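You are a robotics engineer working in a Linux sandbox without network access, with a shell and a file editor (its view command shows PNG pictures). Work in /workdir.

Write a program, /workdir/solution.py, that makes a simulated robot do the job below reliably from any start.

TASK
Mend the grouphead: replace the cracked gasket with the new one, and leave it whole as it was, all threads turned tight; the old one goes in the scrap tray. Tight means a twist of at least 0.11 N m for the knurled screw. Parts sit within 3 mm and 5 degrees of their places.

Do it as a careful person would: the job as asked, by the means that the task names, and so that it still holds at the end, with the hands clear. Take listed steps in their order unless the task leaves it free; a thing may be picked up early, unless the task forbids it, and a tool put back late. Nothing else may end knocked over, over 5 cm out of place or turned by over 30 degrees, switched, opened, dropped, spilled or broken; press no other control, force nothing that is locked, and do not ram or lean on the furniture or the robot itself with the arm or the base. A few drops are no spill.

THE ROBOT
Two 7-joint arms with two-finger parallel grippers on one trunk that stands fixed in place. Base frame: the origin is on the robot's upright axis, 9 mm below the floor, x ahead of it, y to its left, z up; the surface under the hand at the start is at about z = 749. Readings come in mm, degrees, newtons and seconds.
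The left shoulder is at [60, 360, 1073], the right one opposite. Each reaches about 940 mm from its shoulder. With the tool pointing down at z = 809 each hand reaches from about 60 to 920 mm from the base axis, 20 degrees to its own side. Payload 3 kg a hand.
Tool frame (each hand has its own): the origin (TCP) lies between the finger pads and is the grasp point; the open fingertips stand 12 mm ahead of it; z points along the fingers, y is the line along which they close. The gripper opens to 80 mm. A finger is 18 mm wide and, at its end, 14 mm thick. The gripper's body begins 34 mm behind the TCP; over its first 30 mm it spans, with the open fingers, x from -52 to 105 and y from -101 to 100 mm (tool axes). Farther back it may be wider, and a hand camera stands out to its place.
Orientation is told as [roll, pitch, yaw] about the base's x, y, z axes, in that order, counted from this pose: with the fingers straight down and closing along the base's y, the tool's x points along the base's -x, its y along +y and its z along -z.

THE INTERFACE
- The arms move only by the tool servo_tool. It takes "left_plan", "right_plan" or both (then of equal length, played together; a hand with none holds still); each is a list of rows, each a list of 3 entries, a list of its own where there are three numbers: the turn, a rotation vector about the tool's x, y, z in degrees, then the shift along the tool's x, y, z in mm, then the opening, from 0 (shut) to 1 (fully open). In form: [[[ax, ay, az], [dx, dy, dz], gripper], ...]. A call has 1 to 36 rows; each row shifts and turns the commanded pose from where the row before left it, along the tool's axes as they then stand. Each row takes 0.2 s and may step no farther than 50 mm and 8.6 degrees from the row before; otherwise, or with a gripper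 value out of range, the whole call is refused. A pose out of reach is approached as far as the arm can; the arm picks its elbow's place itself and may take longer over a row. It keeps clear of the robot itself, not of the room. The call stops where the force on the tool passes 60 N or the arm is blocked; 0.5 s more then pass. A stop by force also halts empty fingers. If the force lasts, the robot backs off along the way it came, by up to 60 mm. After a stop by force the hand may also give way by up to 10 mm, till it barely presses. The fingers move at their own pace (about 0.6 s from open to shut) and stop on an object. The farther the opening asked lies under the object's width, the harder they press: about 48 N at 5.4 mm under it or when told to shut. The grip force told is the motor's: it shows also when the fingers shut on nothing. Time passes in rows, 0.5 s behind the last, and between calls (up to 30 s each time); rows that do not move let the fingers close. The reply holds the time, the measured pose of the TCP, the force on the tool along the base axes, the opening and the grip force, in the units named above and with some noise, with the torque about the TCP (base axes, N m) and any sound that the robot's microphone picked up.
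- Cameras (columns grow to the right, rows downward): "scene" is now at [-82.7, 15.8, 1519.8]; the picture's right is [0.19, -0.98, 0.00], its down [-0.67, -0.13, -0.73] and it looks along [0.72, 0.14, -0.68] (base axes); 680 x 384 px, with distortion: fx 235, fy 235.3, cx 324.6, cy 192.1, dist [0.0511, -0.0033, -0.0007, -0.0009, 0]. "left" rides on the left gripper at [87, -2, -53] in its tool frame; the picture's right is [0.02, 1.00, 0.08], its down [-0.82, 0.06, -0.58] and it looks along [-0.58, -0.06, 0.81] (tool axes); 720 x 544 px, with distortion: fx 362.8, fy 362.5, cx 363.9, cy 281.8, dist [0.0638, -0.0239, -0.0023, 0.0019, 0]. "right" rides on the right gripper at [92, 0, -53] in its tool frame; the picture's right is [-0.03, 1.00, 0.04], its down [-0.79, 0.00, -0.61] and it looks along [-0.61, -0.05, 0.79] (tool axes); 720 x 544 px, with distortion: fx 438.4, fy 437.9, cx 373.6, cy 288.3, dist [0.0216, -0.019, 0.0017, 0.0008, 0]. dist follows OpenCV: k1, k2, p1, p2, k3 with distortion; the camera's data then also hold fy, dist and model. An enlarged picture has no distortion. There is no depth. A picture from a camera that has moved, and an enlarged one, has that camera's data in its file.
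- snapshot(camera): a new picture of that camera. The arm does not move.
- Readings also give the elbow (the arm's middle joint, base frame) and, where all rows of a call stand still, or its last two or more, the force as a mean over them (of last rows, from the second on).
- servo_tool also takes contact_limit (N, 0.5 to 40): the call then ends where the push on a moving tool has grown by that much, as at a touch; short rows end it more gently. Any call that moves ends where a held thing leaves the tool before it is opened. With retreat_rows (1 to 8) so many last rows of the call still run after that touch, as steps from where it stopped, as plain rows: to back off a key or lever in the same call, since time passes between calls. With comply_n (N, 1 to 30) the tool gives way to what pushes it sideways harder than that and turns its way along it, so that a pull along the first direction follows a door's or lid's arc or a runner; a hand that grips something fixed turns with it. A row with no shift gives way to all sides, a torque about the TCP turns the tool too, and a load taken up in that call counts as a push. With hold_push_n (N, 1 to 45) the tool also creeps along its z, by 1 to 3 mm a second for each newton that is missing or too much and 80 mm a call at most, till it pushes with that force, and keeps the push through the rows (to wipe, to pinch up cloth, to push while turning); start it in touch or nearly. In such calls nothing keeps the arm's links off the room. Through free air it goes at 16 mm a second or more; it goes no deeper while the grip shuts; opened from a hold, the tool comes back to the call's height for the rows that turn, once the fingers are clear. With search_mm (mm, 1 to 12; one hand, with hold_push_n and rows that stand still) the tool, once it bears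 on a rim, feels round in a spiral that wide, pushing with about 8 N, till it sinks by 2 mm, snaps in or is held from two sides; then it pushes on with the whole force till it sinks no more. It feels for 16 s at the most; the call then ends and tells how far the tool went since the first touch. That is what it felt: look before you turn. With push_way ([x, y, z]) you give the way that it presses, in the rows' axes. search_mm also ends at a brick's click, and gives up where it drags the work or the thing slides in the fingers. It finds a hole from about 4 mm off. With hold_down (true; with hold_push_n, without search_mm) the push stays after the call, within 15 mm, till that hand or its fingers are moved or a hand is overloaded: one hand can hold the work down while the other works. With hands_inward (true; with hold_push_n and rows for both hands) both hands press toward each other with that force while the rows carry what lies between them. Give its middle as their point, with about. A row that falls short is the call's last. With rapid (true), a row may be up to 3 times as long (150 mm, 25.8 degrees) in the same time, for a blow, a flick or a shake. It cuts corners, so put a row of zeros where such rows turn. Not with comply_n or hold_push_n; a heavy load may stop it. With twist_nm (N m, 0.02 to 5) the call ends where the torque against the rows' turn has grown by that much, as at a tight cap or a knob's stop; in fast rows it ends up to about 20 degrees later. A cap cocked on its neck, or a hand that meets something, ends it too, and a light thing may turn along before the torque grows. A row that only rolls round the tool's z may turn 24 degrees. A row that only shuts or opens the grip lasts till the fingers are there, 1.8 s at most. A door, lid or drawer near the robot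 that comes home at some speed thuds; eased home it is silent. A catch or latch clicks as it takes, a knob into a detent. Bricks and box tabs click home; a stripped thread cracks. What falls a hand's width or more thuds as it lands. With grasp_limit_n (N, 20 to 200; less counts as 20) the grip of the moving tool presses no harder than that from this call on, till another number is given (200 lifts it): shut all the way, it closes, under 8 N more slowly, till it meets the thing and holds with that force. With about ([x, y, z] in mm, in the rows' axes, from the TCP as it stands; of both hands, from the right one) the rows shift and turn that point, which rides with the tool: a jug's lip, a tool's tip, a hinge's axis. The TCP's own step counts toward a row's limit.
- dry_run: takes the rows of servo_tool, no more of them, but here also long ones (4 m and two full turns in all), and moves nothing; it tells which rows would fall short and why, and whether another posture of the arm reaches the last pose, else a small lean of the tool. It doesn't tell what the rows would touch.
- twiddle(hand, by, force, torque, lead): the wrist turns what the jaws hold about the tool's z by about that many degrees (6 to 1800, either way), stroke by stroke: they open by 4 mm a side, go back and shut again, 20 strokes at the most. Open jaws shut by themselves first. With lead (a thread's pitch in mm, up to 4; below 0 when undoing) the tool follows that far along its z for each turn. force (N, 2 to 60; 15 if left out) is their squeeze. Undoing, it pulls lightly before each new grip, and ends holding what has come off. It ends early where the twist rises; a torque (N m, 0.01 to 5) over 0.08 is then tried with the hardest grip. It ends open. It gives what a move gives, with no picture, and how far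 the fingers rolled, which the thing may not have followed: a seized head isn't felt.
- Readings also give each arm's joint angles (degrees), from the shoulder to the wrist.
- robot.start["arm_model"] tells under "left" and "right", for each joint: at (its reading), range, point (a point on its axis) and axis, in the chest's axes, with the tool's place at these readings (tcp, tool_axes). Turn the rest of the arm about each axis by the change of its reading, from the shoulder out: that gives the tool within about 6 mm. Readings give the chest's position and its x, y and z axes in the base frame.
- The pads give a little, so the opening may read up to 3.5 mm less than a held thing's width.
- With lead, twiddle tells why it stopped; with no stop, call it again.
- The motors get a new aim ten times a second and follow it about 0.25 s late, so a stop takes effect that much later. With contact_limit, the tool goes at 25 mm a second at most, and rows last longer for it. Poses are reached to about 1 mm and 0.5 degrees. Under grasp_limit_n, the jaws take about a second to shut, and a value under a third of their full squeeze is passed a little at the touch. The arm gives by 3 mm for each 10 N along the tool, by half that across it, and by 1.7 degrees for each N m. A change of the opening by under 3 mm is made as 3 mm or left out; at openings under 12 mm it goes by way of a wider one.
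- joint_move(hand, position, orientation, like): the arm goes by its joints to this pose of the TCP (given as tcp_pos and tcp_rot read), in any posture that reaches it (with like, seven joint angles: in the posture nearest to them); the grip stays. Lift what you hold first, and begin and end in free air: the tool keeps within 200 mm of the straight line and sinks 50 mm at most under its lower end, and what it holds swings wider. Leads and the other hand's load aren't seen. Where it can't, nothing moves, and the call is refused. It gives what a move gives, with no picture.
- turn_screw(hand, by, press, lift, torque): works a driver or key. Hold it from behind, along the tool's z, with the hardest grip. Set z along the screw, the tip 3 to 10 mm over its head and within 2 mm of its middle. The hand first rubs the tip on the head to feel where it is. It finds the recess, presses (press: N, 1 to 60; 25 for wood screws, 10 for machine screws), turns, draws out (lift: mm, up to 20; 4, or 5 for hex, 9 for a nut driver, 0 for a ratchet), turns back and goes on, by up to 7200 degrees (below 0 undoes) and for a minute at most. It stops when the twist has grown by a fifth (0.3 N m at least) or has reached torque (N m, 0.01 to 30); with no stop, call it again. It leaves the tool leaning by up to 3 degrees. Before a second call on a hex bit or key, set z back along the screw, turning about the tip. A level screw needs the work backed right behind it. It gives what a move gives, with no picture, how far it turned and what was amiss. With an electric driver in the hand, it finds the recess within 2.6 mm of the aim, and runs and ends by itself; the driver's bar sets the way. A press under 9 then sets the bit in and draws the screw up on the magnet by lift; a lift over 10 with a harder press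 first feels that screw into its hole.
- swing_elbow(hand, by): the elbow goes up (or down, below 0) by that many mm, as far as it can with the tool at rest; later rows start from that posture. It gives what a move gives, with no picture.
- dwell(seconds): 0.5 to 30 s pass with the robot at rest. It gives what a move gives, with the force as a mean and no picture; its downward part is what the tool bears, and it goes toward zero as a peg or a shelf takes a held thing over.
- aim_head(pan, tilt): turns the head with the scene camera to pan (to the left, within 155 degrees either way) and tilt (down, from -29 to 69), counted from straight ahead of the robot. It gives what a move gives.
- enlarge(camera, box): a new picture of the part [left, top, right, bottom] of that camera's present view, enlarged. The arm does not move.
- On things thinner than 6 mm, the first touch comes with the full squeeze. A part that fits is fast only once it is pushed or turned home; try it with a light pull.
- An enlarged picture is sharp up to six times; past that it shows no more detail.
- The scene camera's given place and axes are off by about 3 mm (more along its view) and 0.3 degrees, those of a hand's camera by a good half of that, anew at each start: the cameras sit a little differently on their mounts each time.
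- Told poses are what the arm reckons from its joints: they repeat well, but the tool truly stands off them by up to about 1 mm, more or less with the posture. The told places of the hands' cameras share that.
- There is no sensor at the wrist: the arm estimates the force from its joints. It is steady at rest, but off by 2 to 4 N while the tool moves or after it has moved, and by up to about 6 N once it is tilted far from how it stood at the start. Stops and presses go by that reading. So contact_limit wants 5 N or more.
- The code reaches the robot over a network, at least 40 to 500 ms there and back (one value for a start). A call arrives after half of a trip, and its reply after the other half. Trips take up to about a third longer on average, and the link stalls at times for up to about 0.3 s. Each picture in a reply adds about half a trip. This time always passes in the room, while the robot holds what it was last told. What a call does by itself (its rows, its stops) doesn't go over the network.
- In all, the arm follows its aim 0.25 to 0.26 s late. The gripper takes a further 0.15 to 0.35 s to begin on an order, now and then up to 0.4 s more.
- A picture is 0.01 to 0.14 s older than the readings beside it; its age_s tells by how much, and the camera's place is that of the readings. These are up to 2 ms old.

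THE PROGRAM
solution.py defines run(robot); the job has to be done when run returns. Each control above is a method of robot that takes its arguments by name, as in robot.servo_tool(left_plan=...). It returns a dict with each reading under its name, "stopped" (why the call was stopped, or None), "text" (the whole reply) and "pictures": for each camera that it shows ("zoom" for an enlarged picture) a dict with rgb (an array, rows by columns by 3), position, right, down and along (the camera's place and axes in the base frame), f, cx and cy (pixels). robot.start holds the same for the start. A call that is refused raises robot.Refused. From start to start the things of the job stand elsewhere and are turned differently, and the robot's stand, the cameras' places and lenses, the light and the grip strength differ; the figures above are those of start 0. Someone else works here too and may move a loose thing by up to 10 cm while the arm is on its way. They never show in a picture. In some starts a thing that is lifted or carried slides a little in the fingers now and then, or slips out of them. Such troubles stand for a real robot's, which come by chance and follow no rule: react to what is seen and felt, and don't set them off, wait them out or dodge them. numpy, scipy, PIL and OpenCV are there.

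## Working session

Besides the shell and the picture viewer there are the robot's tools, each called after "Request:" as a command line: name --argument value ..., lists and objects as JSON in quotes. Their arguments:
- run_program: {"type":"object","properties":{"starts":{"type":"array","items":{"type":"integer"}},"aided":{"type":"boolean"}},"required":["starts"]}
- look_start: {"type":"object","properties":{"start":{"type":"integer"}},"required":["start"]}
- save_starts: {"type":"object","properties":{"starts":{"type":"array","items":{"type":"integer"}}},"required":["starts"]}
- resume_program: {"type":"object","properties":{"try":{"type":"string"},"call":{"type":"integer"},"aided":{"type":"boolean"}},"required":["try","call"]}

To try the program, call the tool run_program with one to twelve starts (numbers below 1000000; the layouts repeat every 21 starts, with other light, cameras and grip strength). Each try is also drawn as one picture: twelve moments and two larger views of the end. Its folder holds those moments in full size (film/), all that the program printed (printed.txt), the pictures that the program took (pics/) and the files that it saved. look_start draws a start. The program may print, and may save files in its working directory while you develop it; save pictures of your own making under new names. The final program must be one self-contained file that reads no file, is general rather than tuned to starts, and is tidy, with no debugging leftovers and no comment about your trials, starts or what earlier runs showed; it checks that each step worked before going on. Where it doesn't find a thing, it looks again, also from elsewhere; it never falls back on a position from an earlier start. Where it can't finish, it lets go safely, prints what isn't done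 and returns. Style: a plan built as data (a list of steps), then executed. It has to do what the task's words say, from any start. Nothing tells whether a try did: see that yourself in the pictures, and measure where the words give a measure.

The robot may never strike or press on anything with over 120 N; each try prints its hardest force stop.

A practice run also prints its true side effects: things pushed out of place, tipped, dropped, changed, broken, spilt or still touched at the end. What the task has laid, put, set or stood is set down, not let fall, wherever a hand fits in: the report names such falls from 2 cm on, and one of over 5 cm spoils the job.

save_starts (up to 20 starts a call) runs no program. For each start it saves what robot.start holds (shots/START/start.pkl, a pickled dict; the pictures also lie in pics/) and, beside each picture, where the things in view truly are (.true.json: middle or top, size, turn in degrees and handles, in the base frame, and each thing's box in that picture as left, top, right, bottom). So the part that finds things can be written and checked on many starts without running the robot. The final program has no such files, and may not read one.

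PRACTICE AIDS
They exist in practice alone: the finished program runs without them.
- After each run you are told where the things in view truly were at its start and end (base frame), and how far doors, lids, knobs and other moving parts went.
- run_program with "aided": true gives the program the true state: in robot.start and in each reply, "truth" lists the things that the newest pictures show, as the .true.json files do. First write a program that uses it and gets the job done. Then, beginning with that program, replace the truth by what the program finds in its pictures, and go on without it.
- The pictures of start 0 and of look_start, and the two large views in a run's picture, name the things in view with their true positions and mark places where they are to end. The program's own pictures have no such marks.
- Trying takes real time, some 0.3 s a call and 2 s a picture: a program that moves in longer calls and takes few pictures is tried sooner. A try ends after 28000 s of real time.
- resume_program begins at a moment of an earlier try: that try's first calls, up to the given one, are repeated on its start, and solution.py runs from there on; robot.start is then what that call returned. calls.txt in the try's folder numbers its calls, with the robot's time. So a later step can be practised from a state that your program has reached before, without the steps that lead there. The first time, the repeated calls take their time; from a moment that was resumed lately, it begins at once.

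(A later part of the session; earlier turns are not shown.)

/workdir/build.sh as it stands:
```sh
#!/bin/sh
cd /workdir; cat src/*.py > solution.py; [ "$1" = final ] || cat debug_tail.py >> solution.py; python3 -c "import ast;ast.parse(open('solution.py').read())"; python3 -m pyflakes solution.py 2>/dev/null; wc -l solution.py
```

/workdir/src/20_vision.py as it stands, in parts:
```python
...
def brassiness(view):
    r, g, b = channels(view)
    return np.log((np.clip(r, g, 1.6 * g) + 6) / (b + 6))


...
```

```bash
cd /workdir && sed -i 's/np.clip(r, g, 1.6 \* g)/np.minimum(r, 1.6 * g)/' src/20_vision.py && ./build.sh && cat src/10_base.py src/20_vision.py
```

```text
1523 solution.py
"""Replace the cracked gasket of an espresso grouphead.

The knurled screw and the group screen wait on the bench while the gaskets are changed. The gaskets are taken by their
wall, at one of the two notches in the grouphead's rim. Where one hand cannot reach both ends of a way, the gasket is
laid on the bench between the hands. Lengths are in mm, angles in degrees, forces in N and twists in N m.
"""
from contextlib import suppress
from dataclasses import dataclass

import cv2
import numpy as np
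from scipy import ndimage, optimize, sparse, spatial
from scipy.spatial.transform import Rotation

# The robot.
SIDE = {"left": 1, "right": -1}
SHOULDER = np.array([60.0, 360.0, 1073.0])
ARM_SPAN, WRIST_BEHIND, WRIST_ASIDE = 718.0, 207.0, 88.0
WRIST_RANGE = (-195.0, 105.0)
PARK, MEETING = np.array([400.0, 520.0, 1030.0]), np.array([540.0, 0.0, 980.0])
FINGERS_DOWN = np.diag([-1.0, 1.0, -1.0])
TIP, FINGER_THICK, FULL_OPEN = 12.4, 14.2, 80.0
UP = np.array([0.0, 0.0, 1.0])
HAND_BODY = np.array([[x, y, -31.0] for x in np.linspace(-52, 105, 10) for y in np.linspace(-101, 101, 13)
                      if x < 55 or abs(y) < 70] + [[-55, y, z] for y in (-60, 0, 60) for z in range(-190, -50, 20)])
LOAD = np.array([[x, y, TIP + 4] for x in range(-39, 40, 13) for y in range(-39, 40, 13) if np.hypot(x, y) < 42])
FINGERS = LOAD * [0.5, 0.6, 1.0]
SCREW_LOAD = FINGERS + 16 * UP

# The bench: the part of it that is searched, and the scrap tray.
WORK_MIDDLE, WORK_HALF, BENCH_GUESS = np.array([740.0, 0.0]), np.array([250.0, 580.0]), 745.0
TRAY_HEIGHT, TRAY_WALL, TRAY_FLOOR = 27.0, 4.0, 4.0

# The grouphead's proportions. Its actual size is measured as a factor on them; heights count from the bench.
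PERFORATION_RADII = 11.5 + 2.6 * np.arange(6)
SCREEN_TOP, SCREEN_HEIGHT, SCREEN_RADIUS, FLANGE_RADIUS = 72.0, 15.2, 27.8, 30.3
SCREEN_PROFILE = np.array([[SCREEN_RADIUS, 0.0], [FLANGE_RADIUS, -SCREEN_HEIGHT]])
HEAD_RADIUS, HEAD_HEIGHT, SCREW_TIP, THREAD_LENGTH, THREAD_PITCH = 9.0, 10.0, 14.0, 7.3, 1.0
HEAD_FACE = 8.1
HEAD_PROFILE = np.array([[HEAD_FACE, 5.0], [8.9, 4.2], [8.9, -4.2], [HEAD_FACE, -5.0]])
SHANK_PROFILE = np.array([[2.6, 0.0], [2.6, -13.0], [1.9, -SCREW_TIP]])
SCREW_PROFILE, SCREW_PROPPED = np.vstack([HEAD_PROFILE, SHANK_PROFILE]), 53.0
POST_TOP, POST_RADIUS, POST_FACE, BORE_RADIUS = 70.0, 11.0, 9.0, 2.7
SEAT, BODY_RADIUS, NECK_LENGTH = 48.2, 46.0, 70.0
PLATE_TOP, PLATE_HALF, CLAMP_TOP, CLAMP_RADIUS = 8.0, 87.0, 36.0, 66.0
GASKET_OUTER, GASKET_INNER, GASKET_HEIGHT = 36.3, 28.6, 8.6
GASKET_MIDDLE = (GASKET_OUTER + GASKET_INNER) / 2

# Round walls: whether they face out or in, their lower and upper radius, and half their height.
GASKET_WALLS = np.array([[1, GASKET_OUTER, GASKET_OUTER, 4.0], [-1, GASKET_INNER, GASKET_INNER, 4.0]])
UPTURNED_SCREEN_WALLS = np.array([[1, SCREEN_RADIUS, FLANGE_RADIUS, SCREEN_HEIGHT / 2]])

# The way of working.
TRAVEL, SCREEN_GRIP, FLANGE_GRIP, SCREW_GRIP, TWIST_AIM, TWIST_LEAST = 125.0, 1.5, 5.0, 9.4, 0.3, 0.15
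WALL_OPENING, SEAT_OPENING, WALL_GAP = 24.0, 12.0, 2.3
LEAN_MOST, LEAN_BACK = 50.0, 29.0
LEANS = (0.0, 8.0, 16.0, 24.0, 32.0)
NUDGES = [np.zeros(3)] + [radius * np.array([np.cos(angle), np.sin(angle), 0.0])
                          for radius in (1.3, 2.6) for angle in np.radians([180, 0, 240, 60, 120, 300])]


class Failure(Exception):
    """A step cannot be completed."""


# ---------------------------------------------------------------- geometry

def at(xy, z):
    return np.array([xy[0], xy[1], z], float)


def heading(angle):
    a = np.radians(angle)
    return np.stack([np.cos(a), np.sin(a), np.zeros_like(a)], -1)


def bearing(v):
    return float(np.degrees(np.arctan2(v[1], v[0])))


def wrap(angle, period=360.0):
    return (angle + period / 2) % period - period / 2


def apart(a, b):
    """Distance seen from above."""
    return float(np.hypot(a[0] - b[0], a[1] - b[1]))


def tool_axes(rpy):
    return Rotation.from_euler("xyz", rpy, degrees=True).as_matrix() @ FINGERS_DOWN


def upright(yaw):
    return np.array([0.0, 0.0, yaw])


def facing(normal, yaw):
    """The orientation in which the fingers point against this normal."""
    ahead, aside = heading(yaw + np.array([0.0, 90.0])) @ normal
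    return np.array([-np.degrees(np.arcsin(aside)), np.degrees(np.arctan2(ahead, normal[2])), yaw])


def disc(radius):
    size = 2 * int(round(radius)) + 1
    return cv2.getStructuringElement(cv2.MORPH_ELLIPSE, (size, size))


@dataclass
class Round:
    """Where a round part is: a point on its axis, and the axis."""
    middle: np.ndarray
    normal: np.ndarray

    @property
    def tilt(self):
        return float(np.degrees(np.arccos(np.clip(self.normal[2], -1, 1))))

    def moved(self, axes, shift):
        return Round(axes @ self.middle + shift, axes @ self.normal)

    def spokes(self, angles):
        level = heading(np.asarray(angles, float))
        spokes = level - (level @ self.normal)[..., None] * self.normal
        return spokes / np.linalg.norm(spokes, axis=-1, keepdims=True)

    def circles(self, profile):
        """Points on circles round the axis, each given by its radius and its height over the middle."""
        turn = heading(np.arange(0.0, 360.0, 10.0))[:, :2] @ np.linalg.svd(self.normal[None])[2][1:]
        return np.vstack([self.middle + radius * turn + height * self.normal for radius, height in profile])


@dataclass
class Tray:
    middle: np.ndarray
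    bearing: float
    width: float

    def room_at(self, point):
        """How far inside the nearest wall the point lies."""
        return self.width / 2 - TRAY_WALL - np.abs(heading(self.bearing + np.array([0, 90])) @ (point - self.middle)).max()


class Grid:
    """A level raster: rows run along the base's x, columns along its y."""

    def __init__(self, middle, half, cell):
        self.cell, self.z = cell, middle[2]
        count = np.round(np.broadcast_to(half, 2) / cell).astype(int)
        self.corner = np.asarray(middle[:2], float) - count * cell
        self.shape = tuple(2 * count + 1)

    def point(self, index):
        xy = self.corner + np.asarray(index, float) * self.cell
        return np.concatenate([xy, np.full(xy.shape[:-1] + (1,), self.z)], -1)

    def points(self):
        return self.point(np.moveaxis(np.indices(self.shape), 0, -1))

    def index(self, points):
        ij = np.round((np.asarray(points)[..., :2] - self.corner) / self.cell).astype(int)
        return tuple(np.moveaxis(np.clip(ij, 0, np.array(self.shape) - 1), -1, 0))

    def peaks(self, score, least, spacing, count):
        """The points of the highest scores that lie well apart, the best first."""
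        score, points, found = np.array(score, float), self.points(), []
        while len(found) < count and score.max() > least:
            found.append(points.reshape(-1, 3)[score.argmax()])
            score[np.linalg.norm(points - found[-1], axis=-1) < spacing] = -np.inf
        return found


class View:
    """A picture with its camera; mount_error is a shift and a turn of the camera in its own axes."""

    def __init__(self, picture, mount_error=np.zeros(6)):
        self.picture = picture
        self.rgb = np.asarray(picture["rgb"])
        told = np.array([picture["right"], picture["down"], picture["along"]], float).T
        self.position = np.asarray(picture["position"], float) + told @ mount_error[:3]
        self.axes = told @ Rotation.from_rotvec(mount_error[3:], degrees=True).as_matrix()
        self.focal = np.array([picture["f"], picture.get("fy", picture["f"])], float)
        self.middle = np.array([picture["cx"], picture["cy"]], float)
        self.dist = np.asarray(picture.get("dist", np.zeros(5)), float)

    def distort(self, xy):
        k1, k2, p1, p2, k3 = self.dist
        x, y = xy[..., 0], xy[..., 1]
        r2 = np.minimum(x * x + y * y, 3.0)
        gain = 1 + r2 * (k1 + r2 * (k2 + r2 * k3))
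        return np.stack([x * gain + 2 * p1 * x * y + p2 * (r2 + 2 * x * x),
                         y * gain + 2 * p2 * x * y + p1 * (r2 + 2 * y * y)], -1)

    def project(self, points):
        local = (np.asarray(points) - self.position) @ self.axes
        return self.distort(local[..., :2] / np.maximum(local[..., 2:], 1.0)) * self.focal + self.middle

    def rays(self, pixels):
        seen = (np.asarray(pixels, float) - self.middle) / self.focal
        xy = seen
        for _ in range(5 if self.dist.any() else 0):
            xy = xy + seen - self.distort(xy)
        return np.concatenate([xy, np.ones_like(xy[..., :1])], -1) @ self.axes.T

    def sees(self, points):
        pixels = self.project(points)
        return np.all((pixels >= 1) & (pixels <= np.array(self.rgb.shape[1::-1]) - 2), -1)

    def sample(self, points, image=None):
        """The picture's values (or those of an image made from it) at a two-dimensional array of points."""
        image = self.rgb if image is None else image
        pixels = np.clip(self.project(points), -1e4, 1e4).astype(np.float32)
        return cv2.remap(np.asarray(image, np.float32), pixels[..., 0], pixels[..., 1], cv2.INTER_LINEAR,
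                         borderMode=cv2.BORDER_REPLICATE)


# ---------------------------------------------------------------- finding things in pictures

def channels(view):
    return np.moveaxis(cv2.GaussianBlur(view.rgb.astype(np.float32), (0, 0), 0.8), -1, 0)


def redness(view):
    r, g, b = channels(view)
    return np.clip((r - 2 * g + b) / (r + g + b + 30) / 0.3, -0.6, 1.0)


def darkness(view):
    r, g, _ = channels(view)
    return -np.log(np.clip(np.maximum(2.2 * g - 1.2 * r, 2 * (r - g)), 0, 160) + 20) / 0.6


def yellowness(view):
    r, g, b = channels(view)
    return (np.minimum(r, 1.3 * g) - b) / (r + g + b + 30)


def brassiness(view):
    r, g, b = channels(view)
    return np.log((np.minimum(r, 1.6 * g) + 6) / (b + 6))


def greenness(view):
    r, g, b = channels(view)
    return np.log((0.7 * g + 0.3 * b + 15) / (r + 15))


def mat_mask(view, middle):
    """The pixels that show the bench's mat, whose tint is the commonest one around the given point."""
    tint, light = greenness(view), channels(view)[1]
    points = Grid(middle, (170, 400), 5.0).points()
    seen = view.sees(points)
    usual_tint, usual_light = (np.median(view.sample(points, image)[seen]) for image in (tint, light))
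    return (tint > 0.06 + 0.35 * usual_tint) & (light > 0.35 * usual_light)


def largest_blob(mask):
    labels, count = ndimage.label(mask)
    return labels == 1 + np.argmax(np.bincount(labels.ravel())[1:]) if count else np.zeros(mask.shape, bool)


def filled_hull(mask):
    hull = np.zeros(mask.shape, np.uint8)
    if mask.any():
        cv2.fillConvexPoly(hull, cv2.convexHull(cv2.findNonZero(mask.astype(np.uint8))), 1)
    return hull


def axis_distance(view, pixels, part, lifts=0.0):
    """How far from the part's axis the pixels lie, on planes that are lifted along that axis."""
    rays = view.rays(pixels)
    lifts = np.broadcast_to(lifts, len(rays))[:, None]
    depth = ((part.middle - view.position) @ part.normal + lifts) / (rays @ part.normal)[:, None]
    return np.linalg.norm(view.position + rays * depth - part.middle - lifts * part.normal, axis=1)


def at_height(view, point, z):
    """The point, moved along the camera's line of sight to a known height."""
    return view.position + (point - view.position) * (z - view.position[2]) / (point[2] - view.position[2])


def fit_round(view, pixels, radii, guess, lifts=0.0, slack=0.3, stiffness=0.01):
    """The pose of a round part from pixels on circles round its axis, and their misfits."""
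    across = guess.spokes([0, 90])

    def pose(v):
        normal = guess.normal + v[3:] @ across / 30
        return Round(guess.middle + v[:3], normal / np.linalg.norm(normal))

    def misfit(v):
        return np.concatenate([axis_distance(view, pixels, pose(v), lifts) - radii, 0.01 * v[:3], stiffness * v[3:]])

    fit = optimize.least_squares(misfit, np.zeros(5), loss="cauchy", f_scale=slack, max_nfev=60)
    return pose(fit.x), np.abs(fit.fun[:-5])


def find_perforations(view, guess, search):
    """The pixels of the largest dense field of small dark dots."""
    grid = Grid(guess, search + 30, 0.25)
    light = cv2.GaussianBlur(np.log(view.sample(grid.points(), view.rgb.mean(2)) + 10), (0, 0), 1.9)
    xx, yy, xy = (cv2.Sobel(light, cv2.CV_32F, *order, ksize=3) for order in ((2, 0), (0, 2), (1, 1)))
    mean, spread = (xx + yy) / 2, np.hypot((xx - yy) / 2, xy)
    pit = mean - spread
    index = np.argwhere((mean == ndimage.maximum_filter(mean, 7)) & (pit > 0.06) & (spread < 0.5 * mean))
    dots = grid.point(index)
    if len(dots) < 60:
        return None
    strength = pit[tuple(index.T)]
    near = spatial.cKDTree(dots).query_pairs(4.2, output_type="ndarray")
    near = near[np.abs(np.log(strength[near[:, 0]] / strength[near[:, 1]])) < 0.4]
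    for _ in range(2):
        near = near[(np.bincount(near.ravel(), minlength=len(dots))[near] >= 3).all(1)]
    links = sparse.coo_matrix((np.ones(len(near)), tuple(near.T)), (len(dots),) * 2)
    labels = sparse.csgraph.connected_components(links, directed=False)[1]
    field = dots[labels == np.bincount(labels).argmax()]
    return field if len(field) >= 60 else None


def find_screen(view, guess, size, search=15.0):
    """The screen's top face from its rings of perforations, with their pixels and nominal radii; or None."""
    dots = find_perforations(view, guess, search)
    if dots is None:
        return None
    pixels = view.project(dots)
    hull = spatial.ConvexHull(dots[:, :2]).vertices
    screen = Round(at(cv2.minEnclosingCircle(dots[:, :2].astype(np.float32))[0], guess[2]), UP)
    for slack in (1.0, 0.2):
        screen, _ = fit_round(view, pixels[hull], size * PERFORATION_RADII[-1], screen, slack=slack)
    for _ in range(3):
        seen = axis_distance(view, pixels, screen) / size
        radii = PERFORATION_RADII[np.abs(seen[:, None] - PERFORATION_RADII).argmin(1)]
        screen, misfit = fit_round(view, pixels, size * radii, screen)
    good = misfit < 0.35
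    return (screen, pixels[good], radii[good]) if good.mean() > 0.75 and good.sum() > 130 else None


def calibrate(sightings, guess, height_doubt=100.0):
    """The camera's mounting error, the screen's middle and the grouphead's size from several views of the screen."""
    doubt = np.array([2.0, 2.0, 3.0, 0.2, 0.2, 0.2])

    def misfit(v):
        screen = Round(guess + v[6:9], UP)
        parts = [(axis_distance(View(view.picture, v[:6]), pixels, screen) - (1 + v[9] / 100) * radii) / 0.8
                 for view, pixels, radii in sightings]
        return np.concatenate(parts + [v[:6] / doubt, v[8:9] / height_doubt])

    v = optimize.least_squares(misfit, np.zeros(10)).x
    return v[:6], guess + v[6:9], 1 + v[9] / 100


def fit_walls(view, likeness, guess, size, walls):
    """Fits the outline of a part's round walls to an image that is high on the part. Gives it and the share seen."""
    angles = np.arange(0.0, 360.0, 2.5)
< truncated lines 355-361 >
...nge(-span, span, 0.15)
        lines = (part.middle + lifts[:, None] * part.normal)[:, None] \
            + (radii[:, None] + outward[:, None] * steps)[..., None] * spokes[:, None]
        fall = -ndimage.gaussian_filter1d(view.sample(lines, likeness), 3.0, axis=1, order=1, mode="nearest") / 0.15
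        edge = lines[np.arange(len(lines)), fall.argmax(1)]
        clear = (fall.max(1) > 0.2) & view.sees(edge)
        if clear.sum() < 30:
            return guess, 0.0
        part, misfit = fit_round(view, view.project(edge[clear]), radii[clear], part, lifts[clear], span / 4, stiffness)
        share = np.sum(misfit < 0.8) / len(edge)
    return part, share


def parts_at(view, likeness, marks, size, walls):
    """The parts with these walls that show near the marks, the clearest first."""
    fits = [fit_walls(view, likeness, Round(mark, UP), size, walls) for mark in marks]
    return [part for part, share in sorted(fits, key=lambda fit: -fit[1]) if share > 0.55]


def ring_marks(view, likeness, guess, size, search):
    """The points within search of the guess where the image looks like a gasket lying level, the likeliest first."""
    grid = Grid(guess, np.asarray(search) + 50.0, 2.0)
    points = grid.points()
    ridge = cv2.morphologyEx(view.sample(points, likeness), cv2.MORPH_TOPHAT, disc(6)) * view.sees(points)
    radius = 2.0 * np.hypot(*(np.indices((51, 51)) - 25)) / size
    band, rest = np.abs(radius - GASKET_MIDDLE) < 5, radius < 18
    score = cv2.filter2D(np.minimum(ridge, 0.8), -1, (band / band.sum() - 0.5 * rest / rest.sum()).astype(np.float32),
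                         borderType=cv2.BORDER_CONSTANT)
    score[np.any(np.abs(points - guess)[..., :2] > search, -1)] = 0
    return grid.peaks(score, 0.15, 65.0, 3)


def find_gasket(view, colour, guess, size, search):
    """The best gasket of this colour within search of the guess, or None."""
    likeness = colour(view)
    for gasket in parts_at(view, likeness, ring_marks(view, likeness, guess, size, search), size, GASKET_WALLS):
        top = gasket.circles(size * np.array([[GASKET_MIDDLE, GASKET_HEIGHT / 2]]))
        if (np.median(view.sample(top[None], redness(view))) > 0.5) == (colour is redness):
            return gasket
    return None


def find_upturned_screen(view, guess, size, search):
    """The screen's top face where it lies on that face, from its pale outline against the mat; or None."""
    grid, pale = Grid(guess, search + 50.0, 2.0), -greenness(view) / 0.3
    radius = 2.0 * np.hypot(*(np.indices((51, 51)) - 25)) / size
    inside, around = radius < SCREEN_RADIUS - 2, np.abs(radius - FLANGE_RADIUS - 8) < 4
    score = cv2.filter2D(view.sample(grid.points(), pale), -1, np.float32(inside / inside.sum() - around / around.sum()))
    for cup in parts_at(view, pale, grid.peaks(score, 0.2, 15.0, 8), size, UPTURNED_SCREEN_WALLS):
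        if cup.tilt < 45 and apart(cup.middle, guess) < 1.3 * search and abs(cup.middle[2] - guess[2]) < 25:
            return Round(cup.middle - size * SCREEN_HEIGHT / 2 * cup.normal, -cup.normal)
    return None


def find_tray(view, guess, search):
    """The scrap tray, as the yellowest square thing within search of the guess, or None."""
    grid = Grid(guess, np.asarray(search) + 100.0, 2.0)
    points, yellow = grid.points(), yellowness(view)
    levels = [view.sample(points + lift * UP, yellow) * view.sees(points + lift * UP) for lift in (2.0, TRAY_HEIGHT)]
    cores = cv2.erode(cv2.morphologyEx(levels[1].astype(np.float32), cv2.MORPH_CLOSE, disc(8)), disc(14))
    for core in grid.peaks(cores, 0.2, 100.0, 4):
        strength, distance = cores[grid.index(core)], np.linalg.norm(points - core, axis=-1)
        footprint = np.ones(grid.shape, np.uint8)
        for level in levels:
            mask = ((level > 0.55 * strength) & (distance < 170)).astype(np.uint8)
            labels = ndimage.label(cv2.morphologyEx(mask, cv2.MORPH_CLOSE, disc(8)))[0]
            footprint &= filled_hull(mask * (labels == np.bincount(labels[distance < 45], mask[distance < 45]).argmax()))
        if footprint.sum() > 1500:
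            middle, sides, angle = cv2.minAreaRect(np.argwhere(footprint).astype(np.float32))
            if 95 < 2 * min(sides) and 2 * max(sides) < 160 and max(sides) < 1.2 * min(sides):
                return Tray(grid.point(middle), angle, sum(sides))
    return None


def find_post(view, guess, size):
    """The middle of the bare post's top face: an evenly lit brass disc round a dark bore; or None."""
    grid = Grid(guess, 20.0, 0.1)
    light = cv2.GaussianBlur(np.log(view.sample(grid.points()) + 15), (0, 0), 1.5)
    slope = np.linalg.norm(np.hypot(*np.gradient(light, axis=(0, 1))), axis=-1)
    radius = 0.1 * np.hypot(*(np.indices((241, 241)) - 120)) / size
    edge, face, bore = np.abs(radius - POST_FACE) < 0.3, (radius > 4.8) & (radius < POST_FACE - 0.5), radius < BORE_RADIUS
    score = cv2.filter2D(np.minimum(slope, 0.02), -1, (edge / edge.sum() - 1.5 * face / face.sum()).astype(np.float32))
    score[np.linalg.norm(grid.points() - guess, axis=-1) > 7.0] = -1
    i, j = np.unravel_index(score.argmax(), score.shape)
    patch = light[i - 120:i + 121, j - 120:j + 121, 0]
    return grid.point([i, j]) if score[i, j] > 0 and np.percentile(patch[bore], 25) < np.median(patch[face]) - 0.7 else None


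def screw_marks(view, guess, size, search):
    """The points within search of the guess where a brass spot as big as the screw's head shows, the best first."""
    grid = Grid(guess, np.asarray(search) + 25.0, 1.5)
    points = grid.points()
    brass = cv2.morphologyEx(view.sample(points, brassiness(view)), cv2.MORPH_OPEN, disc(2.5 * size))
    radius = 1.5 * np.hypot(*(np.indices((31, 31)) - 15)) / size
    score = cv2.GaussianBlur(brass, (0, 0), 2.0) - ndimage.percentile_filter(brass, 80, footprint=np.abs(radius - 18) < 0.8)
    score[np.any(np.abs(points - guess)[..., :2] > search, -1) | ~view.sees(points)] = 0
    return grid.peaks(score, 0.15, 25.0, 4)


def screw_edges(view, middle):
    """The pixels where brass ends, three on each of many lines that fan out from this point."""
    scale = view.focal[0] / ((middle - view.position) @ view.axes[:, 2])
    fan = heading(np.arange(0.0, 360.0, 4.0))[:, None, :2]
    lines = (view.project(middle) + scale * np.arange(2.0, 24.0, 0.1)[:, None] * fan).astype(np.float32)
    brass = cv2.remap(brassiness(view), lines[..., 0], lines[..., 1], cv2.INTER_LINEAR, borderMode=cv2.BORDER_REPLICATE)
    fall = -np.gradient(np.minimum.accumulate(ndimage.gaussian_filter1d(brass, 2.0, axis=1), axis=1), axis=1)
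    fall *= (fall == ndimage.maximum_filter1d(fall, 9, axis=1)) & (fall > 0.4 * fall.max(1, keepdims=True))
    best = np.argsort(-fall, axis=1)[:, :3]
    best = np.where(np.take_along_axis(fall, best, 1) > 0, best, best[:, :1])
    return np.take_along_axis(lines, best[..., None], 1)


def screw_distance(view, pixels, screw, size):
    """How far the pixels lie outside the screw's outline, and outside the head's nearer face."""
    ways = heading(np.arange(0.0, 360.0, 3.0))[:, :2].T
    near_face = HEAD_PROFILE[:2] if (view.position - screw.middle) @ screw.normal > 0 else HEAD_PROFILE[2:]
    head, shank, face = ((pixels @ ways - (view.project(screw.circles(size * part)) @ ways).max(0)).max(-1)
                         for part in (HEAD_PROFILE, SHANK_PROFILE, near_face))
    scale = view.focal[0] / ((screw.middle - view.position) @ view.axes[:, 2])
    return np.hstack([np.minimum(head, shank), face]) / scale


def fit_screw(views, edges, guess, size, may_tilt=True):
    """The pose of the screw's head, its axis pointing away from the tip, and the share of the outline that fits."""
    def pose(v):
        normal = guess.normal + may_tilt * v[3:] / 10
        return Round(guess.middle + v[:3], normal / np.linalg.norm(normal))

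    def misfit(v):
        gaps = np.vstack([screw_distance(view, pixels, pose(v), size) for view, pixels in zip(views, edges)])
        return np.append(np.take_along_axis(gaps, np.abs(gaps).argmin(1)[:, None], 1), 0.05 * v)

    v = np.zeros(6)
    for slack in (1.5, 0.3):
        v = optimize.least_squares(misfit, v, loss="cauchy", f_scale=slack, max_nfev=20).x
    return pose(v), float(np.mean(np.abs(misfit(v)[:-6]) < 0.5))


def find_screw(views, guess, size, search):
    """The screw in any pose, from views of different sides, or None."""
    marks = [screw_marks(view, guess, size, search)[:1] for view in views]
    sights = [(view.position, mark[0] - view.position) for view, mark in zip(views, marks) if mark]
    if len(sights) < 2:
        return None
    across = [np.eye(3) - np.outer(ray, ray) / (ray @ ray) for _, ray in sights]
    middle = np.linalg.solve(sum(across), sum(flat @ eye for flat, (eye, _) in zip(across, sights)))
    edges = [screw_edges(view, middle) for view in views]
    normals = [UP, -UP] + list(0.95 * heading(np.arange(0.0, 360.0, 45.0)) + 0.3 * UP)
    screw, share = max((fit_screw(views, edges, Round(middle, normal), size) for normal in normals), key=lambda fit: fit[1])
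    if abs(screw.tilt - 90) > 65:
        screw, share = fit_screw(views, edges, Round(screw.middle, UP), size, may_tilt=False)
        face = screw.circles(size * np.array([[radius, HEAD_HEIGHT / 2] for radius in np.arange(0.5, 7.0, 0.5)]))
        shades = [np.percentile(np.log(view.sample(face[None], channels(view)[0]) + 15), [3, 97]) for view in views]
        shank_on_top = np.median(np.diff(shades)) > 0.33
        screw.normal = -UP if shank_on_top else UP
    return screw if share > 0.6 else None


def find_head(view, guess, size):
    """The pose of a held screw from the evenly lit top face of its head, or None."""
    lift, steps = size * HEAD_HEIGHT / 2, np.arange(0.0, 16.0, 0.05)
    light = np.log(cv2.GaussianBlur(view.rgb.astype(np.float32), (0, 0), 1.2) + 30)
    face = Round(guess.middle + lift * guess.normal, guess.normal)
    for radius in (0.0, 0.0, size * HEAD_FACE):
        lines = face.middle + steps[:, None] * face.spokes(np.arange(0.0, 360.0, 4.0))[:, None]
        slope = np.linalg.norm(ndimage.gaussian_filter1d(view.sample(lines, light), 2.0, axis=1, order=1), axis=-1)
        edges = (slope > 0.02) & (slope == ndimage.maximum_filter1d(slope, 7, axis=1))
        rim = lines[np.arange(len(lines)), np.where(edges, np.abs(steps - radius), np.inf).argmin(1)]
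        face, misfit = fit_round(view, view.project(rim), size * HEAD_FACE, face, slack=0.2)
    screw = Round(face.middle - lift * face.normal, face.normal)
    return screw if np.mean(misfit < 0.15) > 0.55 and np.linalg.norm(screw.middle - guess.middle) < 8 else None


def plate_bearing(view, middle):
    """The bearing of the base plate's straight edges, within 45 degrees of straight ahead."""
    grid = Grid(middle, 140, 0.7)
    points = grid.points()
    r, g, b = np.moveaxis(view.sample(points), -1, 0)
    edges = cv2.Canny(np.uint8(cv2.GaussianBlur(70 * np.log(r / 10 + 1), (0, 0), 1.5)), 15, 30)
    radius = np.linalg.norm(points - middle, axis=-1)
    marks = (points - middle)[(edges > 0) & ndimage.binary_erosion(view.sees(points), iterations=4) & (radius > 65)]
    angles = np.arange(-45.0, 45.0, 0.5)

    def straightness(angle):
        counts = [np.histogram(marks @ heading(angle + turn), np.arange(65, 125, 0.7))[0] for turn in (0, 90, 180, 270)]
        return sum(np.convolve(count, [1, 2, 1]).max() for count in counts)

    return float(max(angles, key=straightness))


class Bench:
    """What the head camera shows: where the mat is free, and how high things may stand on the rest of it."""

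    def __init__(self, view, z):
        self.view, self.z = view, z
        self.grid = Grid(at(WORK_MIDDLE, z), (420, 720), 4.0)
        self.points = self.grid.points()
        mat = mat_mask(view, at(WORK_MIDDLE, z))
        hidden = [view.sample(self.points + lift * UP, mat) < 0.5 for lift in range(0, 120, 4)]
        free = ~hidden[0] & view.sees(self.points)
        top = filled_hull(largest_blob(free))
        self.room = ndimage.distance_transform_edt(ndimage.binary_closing(free) * top) * self.grid.cell
        self.height = 4.0 * np.cumprod(hidden, 0).sum(0) * cv2.erode(top, disc(4))
        self.fixture = np.zeros(self.grid.shape)
        self.tray = find_tray(view, at(WORK_MIDDLE, z), WORK_HALF)
        if self.tray:
            self.cap(self.tray.middle, self.tray.width, TRAY_HEIGHT + 3)

    def cap(self, middle, radius, height):
        near = np.linalg.norm((self.points - middle)[..., :2], axis=-1) < radius
        self.height[near] = np.minimum(self.height[near], height)

    def add(self, top, radius):
        gap = np.linalg.norm((self.points - top)[..., :2], axis=-1) - radius
        self.height = np.maximum(self.height, (gap < 0) * (top[2] - self.z))
        self.room = np.minimum(self.room, gap)

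    def add_fixture(self, axis, yaw, size):
        ahead, aside = ((self.points - axis) @ heading(yaw + turn) / size for turn in (0, 90))
        self.fixture[(np.abs(ahead) < PLATE_HALF + 8) & (np.abs(aside) < PLATE_HALF + 8)] = size * PLATE_TOP
        self.fixture[np.hypot(ahead, aside) < CLAMP_RADIUS] = size * CLAMP_TOP
        self.fixture[np.hypot(ahead - np.clip(ahead, 0, NECK_LENGTH), aside) < BODY_RADIUS] = size * SCREEN_TOP
        self.height = np.where(self.fixture > 0, self.fixture, self.height)

    def fixture_marks(self):
        """The middles of the things that are as broad as the grouphead's base plate, the nearest first."""
        things = ndimage.binary_fill_holes(ndimage.binary_closing(self.height > 0, iterations=2))
        depth = ndimage.distance_transform_edt(things) * self.grid.cell
        score = ndimage.gaussian_filter(np.minimum(depth, 0.85 * PLATE_HALF), 3) - 0.3 * self.points[..., 0]
        score[(depth < 0.65 * PLATE_HALF) | np.any(np.abs(self.points[..., :2] - WORK_MIDDLE) > WORK_HALF, -1)] = -np.inf
        return [mark for mark in self.grid.peaks(score, -np.inf, 120.0, 3) if not self.tray or self.tray.room_at(mark) < 0]

    def free_spot(self, wish, arms):
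        """A roomy place on the mat near the wished one, within easy reach of these arms."""
        reach = np.min([arm.spare_reach(self.points + TIP * UP) for arm in arms], 0)
        score = 4 * np.minimum(self.room, 85) + 4 * np.minimum(reach, 60) - np.linalg.norm(self.points - wish, axis=-1)
        score[(self.room < 48) | (reach < 15)] = -np.inf
        if not np.isfinite(score.max()):
            raise Failure("there is no free place on the bench")
        return self.points.reshape(-1, 3)[score.argmax()]

    def lowest(self, poses, outline, height):
        """For each pose, the lowest height of the TCP at which these points of the hand clear a map of heights."""
        height = self.z + cv2.dilate(height, disc(3))
        offsets = [outline @ axes.T for _, axes in poses]
        return np.array([np.max(height[self.grid.index(pos + offset)] - offset[:, 2])
                         for (pos, _), offset in zip(poses, offsets)])
```

```bash
cd /workdir && cat src/30_arm.py
```

```text
# ---------------------------------------------------------------- the arms

def enlarged(robot, camera, view, points):
    """A new picture of the part of the camera's view that holds these points."""
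    size = np.array(view.rgb.shape[1::-1], float)
    pixels = np.clip(view.project(points), 0, size)
    low, high = pixels.min(0), pixels.max(0)
    half = size / 2 * np.clip(((high - low) / size).max(), 1 / 6, 1.0)
    middle = np.clip((low + high) / 2, half, size - half)
    box = [int(v) for v in (*np.ceil(middle - half), *np.floor(middle + half))]
    return robot.enlarge(camera=camera, box=box)["pictures"]["zoom"]


class Arm:
    """One arm, moved by poses in the base frame, with its gripper and its camera."""

    def __init__(self, robot, name):
        self.robot, self.name, self.side = robot, name, SIDE[name]
        self.shoulder = SHOULDER * [1, self.side, 1]
        self.mount_error = np.zeros(6)
        self.take(robot.dwell(seconds=0.5))
        self.opening = min(self.width, FULL_OPEN)
        self.first_picture = robot.snapshot(camera=name)["pictures"][name]
        self.first_pose = self.pos, self.axes

    def take(self, reply, aim=None):
        """Stores a reply's readings. Rows start from the commanded pose, which is tracked here as the aim."""
        self.stopped = reply["stopped"] or ""
        self.pos = np.array(reply[self.name + "_tcp_pos"], float)
        self.rpy = np.array(reply[self.name + "_tcp_rot"], float)
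        self.axes = tool_axes(self.rpy)
        self.width = float(reply[self.name + "_width"])
        self.force = np.array(reply[self.name + "_wrist_force"], float)
        self.twist = float(reply[self.name + "_moment"][2])
        self.wrist = float(reply[self.name + "_joint angles"][6])
        if aim is None or self.stopped or np.linalg.norm(aim[0] - self.pos) > 3.0:
            self.aim_pos, self.aim_axes = self.pos, self.axes
        else:
            lag = Rotation.from_matrix(aim[1].T @ self.axes).as_rotvec()
            share = 1.0 if np.degrees(np.linalg.norm(lag)) > 2.0 else 0.3
            self.aim_pos = aim[0] + share * (self.pos - aim[0])
            self.aim_axes = aim[1] @ Rotation.from_rotvec(share * lag).as_matrix()
        return reply

    @property
    def holding(self):
        return self.opening == 0 and self.width > 2.0

    def spare_reach(self, pos, rpy=(0, 0, 0)):
        along = tool_axes(rpy)[:, 2]
        offset = np.asarray(pos) - WRIST_BEHIND * along - self.shoulder
        axial = offset @ along
        radial = np.linalg.norm(offset - axial[..., None] * along, axis=-1)
        return ARM_SPAN - np.hypot(axial, radial - WRIST_ASIDE)

    def within_reach(self, pos, rpy=(0, 0, 0), spare=12.0):
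        """The point, drawn toward the shoulder as far as needed."""
        pos = np.array(pos, float)
        while self.spare_reach(pos, rpy) < spare:
            pos -= 2.0 * heading(bearing(pos - self.shoulder))
        return pos

    def stretched(self, pos, rpy):
        """The pose, with the tool leaning outward by up to three degrees where the arm's reach ends."""
        lean = np.clip(1.0 - self.spare_reach(pos, rpy) / 3, 0.0, 3.0) * heading(bearing(pos - self.shoulder) - 90.0)
        return pos, Rotation.from_rotvec(lean, degrees=True).as_matrix() @ tool_axes(rpy)

    def wrist_for(self, pos, yaw):
        middle = np.mean(WRIST_RANGE)
        return middle + wrap(self.side * (yaw - bearing(pos - self.shoulder)) - middle)

    def yaw_for(self, pos, wrist):
        return bearing(pos - self.shoulder) + self.side * wrist

    def play(self, rows, aim=None, **options):
        return self.take(self.robot.servo_tool(**{self.name + "_plan": rows}, **options), aim)

    def way_to(self, pos, rpy, step):
        """Poses along the straight line to this one, turning the way that the wrist allows."""
        start, pos = self.aim_pos, np.asarray(pos, float)
        first = Rotation.from_matrix(self.aim_axes @ FINGERS_DOWN).as_euler("xyz", degrees=True)
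        near = self.yaw_for(start, self.wrist)
        first[2] = near + wrap(first[2] - near)
        last = first if rpy is None else np.array([rpy[0], rpy[1], self.yaw_for(pos, self.wrist_for(pos, rpy[2]))])
        count = int(max(np.linalg.norm(pos - start) / step, np.abs(last - first).sum() / 7.0)) + 1
        way = [(start + t * (pos - start), first + t * (last - first)) for t in np.arange(1, count + 1) / count]
        spare = min(self.spare_reach(start, first), self.spare_reach(pos, last), 10.0) - 1.0
        return [self.stretched(self.within_reach(point, angles, spare), angles) for point, angles in way]

    def follow(self, way, touch=None):
        """False if the move was stopped or fell short; with touch, that force stops it."""
        for part in (way[i:i + 36] for i in range(0, len(way), 36)):
            rows, (pos, axes) = [], (self.aim_pos, self.aim_axes)
            for next_pos, next_axes in part:
                rows.append([Rotation.from_matrix(axes.T @ next_axes).as_rotvec(degrees=True).tolist(),
                             (axes.T @ (next_pos - pos)).tolist(), self.opening / FULL_OPEN])
                pos, axes = next_pos, next_axes
            self.play(rows, part[-1], **({"contact_limit": touch} if touch else {}))
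            if self.stopped or np.linalg.norm(self.pos - pos) > 6.0:
                return False
        return True

    def go(self, pos, rpy=None, step=40.0, touch=None):
        return self.follow(self.way_to(pos, rpy, step), touch)

    def settle(self, pos, rpy):
        """Goes slowly to a pose near by, and makes up for what the arm misses it by."""
        for _ in range(4):
            if not self.go(pos, rpy, 3.0) or apart(self.pos, pos) < 0.45:
                return

    def feel(self, pos, rpy, force=6.0):
        """Creeps toward the pose. True if something was touched on the way."""
        return not self.go(pos, rpy, 1.5, force)

    def grip(self, opening, force=200):
        self.opening = min(opening, FULL_OPEN)
        rows = [[[0, 0, 0], [0, 0, 0], self.opening / FULL_OPEN]] * 2
        self.play(rows, (self.aim_pos, self.aim_axes), grasp_limit_n=force)
        return self.width

    def rise(self, z):
        if self.pos[2] < z - 2:
            self.go(self.within_reach(at(self.aim_pos, z), self.rpy, 0.0), step=25.0)

    def park(self):
        if np.linalg.norm(self.pos - PARK * [1, self.side, 1]) > 10:
            self.rise(PARK[2] - 100)
            self.go(PARK * [1, self.side, 1], upright(0.0))

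    def swing(self, pos, rpy, **options):
        self.take(self.robot.joint_move(hand=self.name, position=pos.tolist(), orientation=rpy, **options))

    def unfold(self, toward):
        """Takes the arm out by its joints, so that it works with the elbow up and no joint near its end."""
        angle = bearing(toward - self.shoulder)
        with suppress(self.robot.Refused):
            self.swing(at(self.shoulder + 560 * heading(angle), PARK[2] - 60), [0.0, 0.0, angle],
                       like=[-self.side * angle, 15, 0, 120, 0, 45, 0])

    def look(self, middle=None, radius=50.0):
        """A picture from the hand, enlarged to a level disc if one is given."""
        if middle is None:
            return View(self.robot.snapshot(camera=self.name)["pictures"][self.name], self.mount_error)
        now = View(self.first_picture, self.mount_error)
        turned = self.axes @ self.first_pose[1].T
        now.position, now.axes = self.pos + turned @ (now.position - self.first_pose[0]), turned @ now.axes
        rim = middle + radius * heading(np.arange(0.0, 360.0, 30.0))
        return View(enlarged(self.robot, self.name, now, rim), self.mount_error)
```

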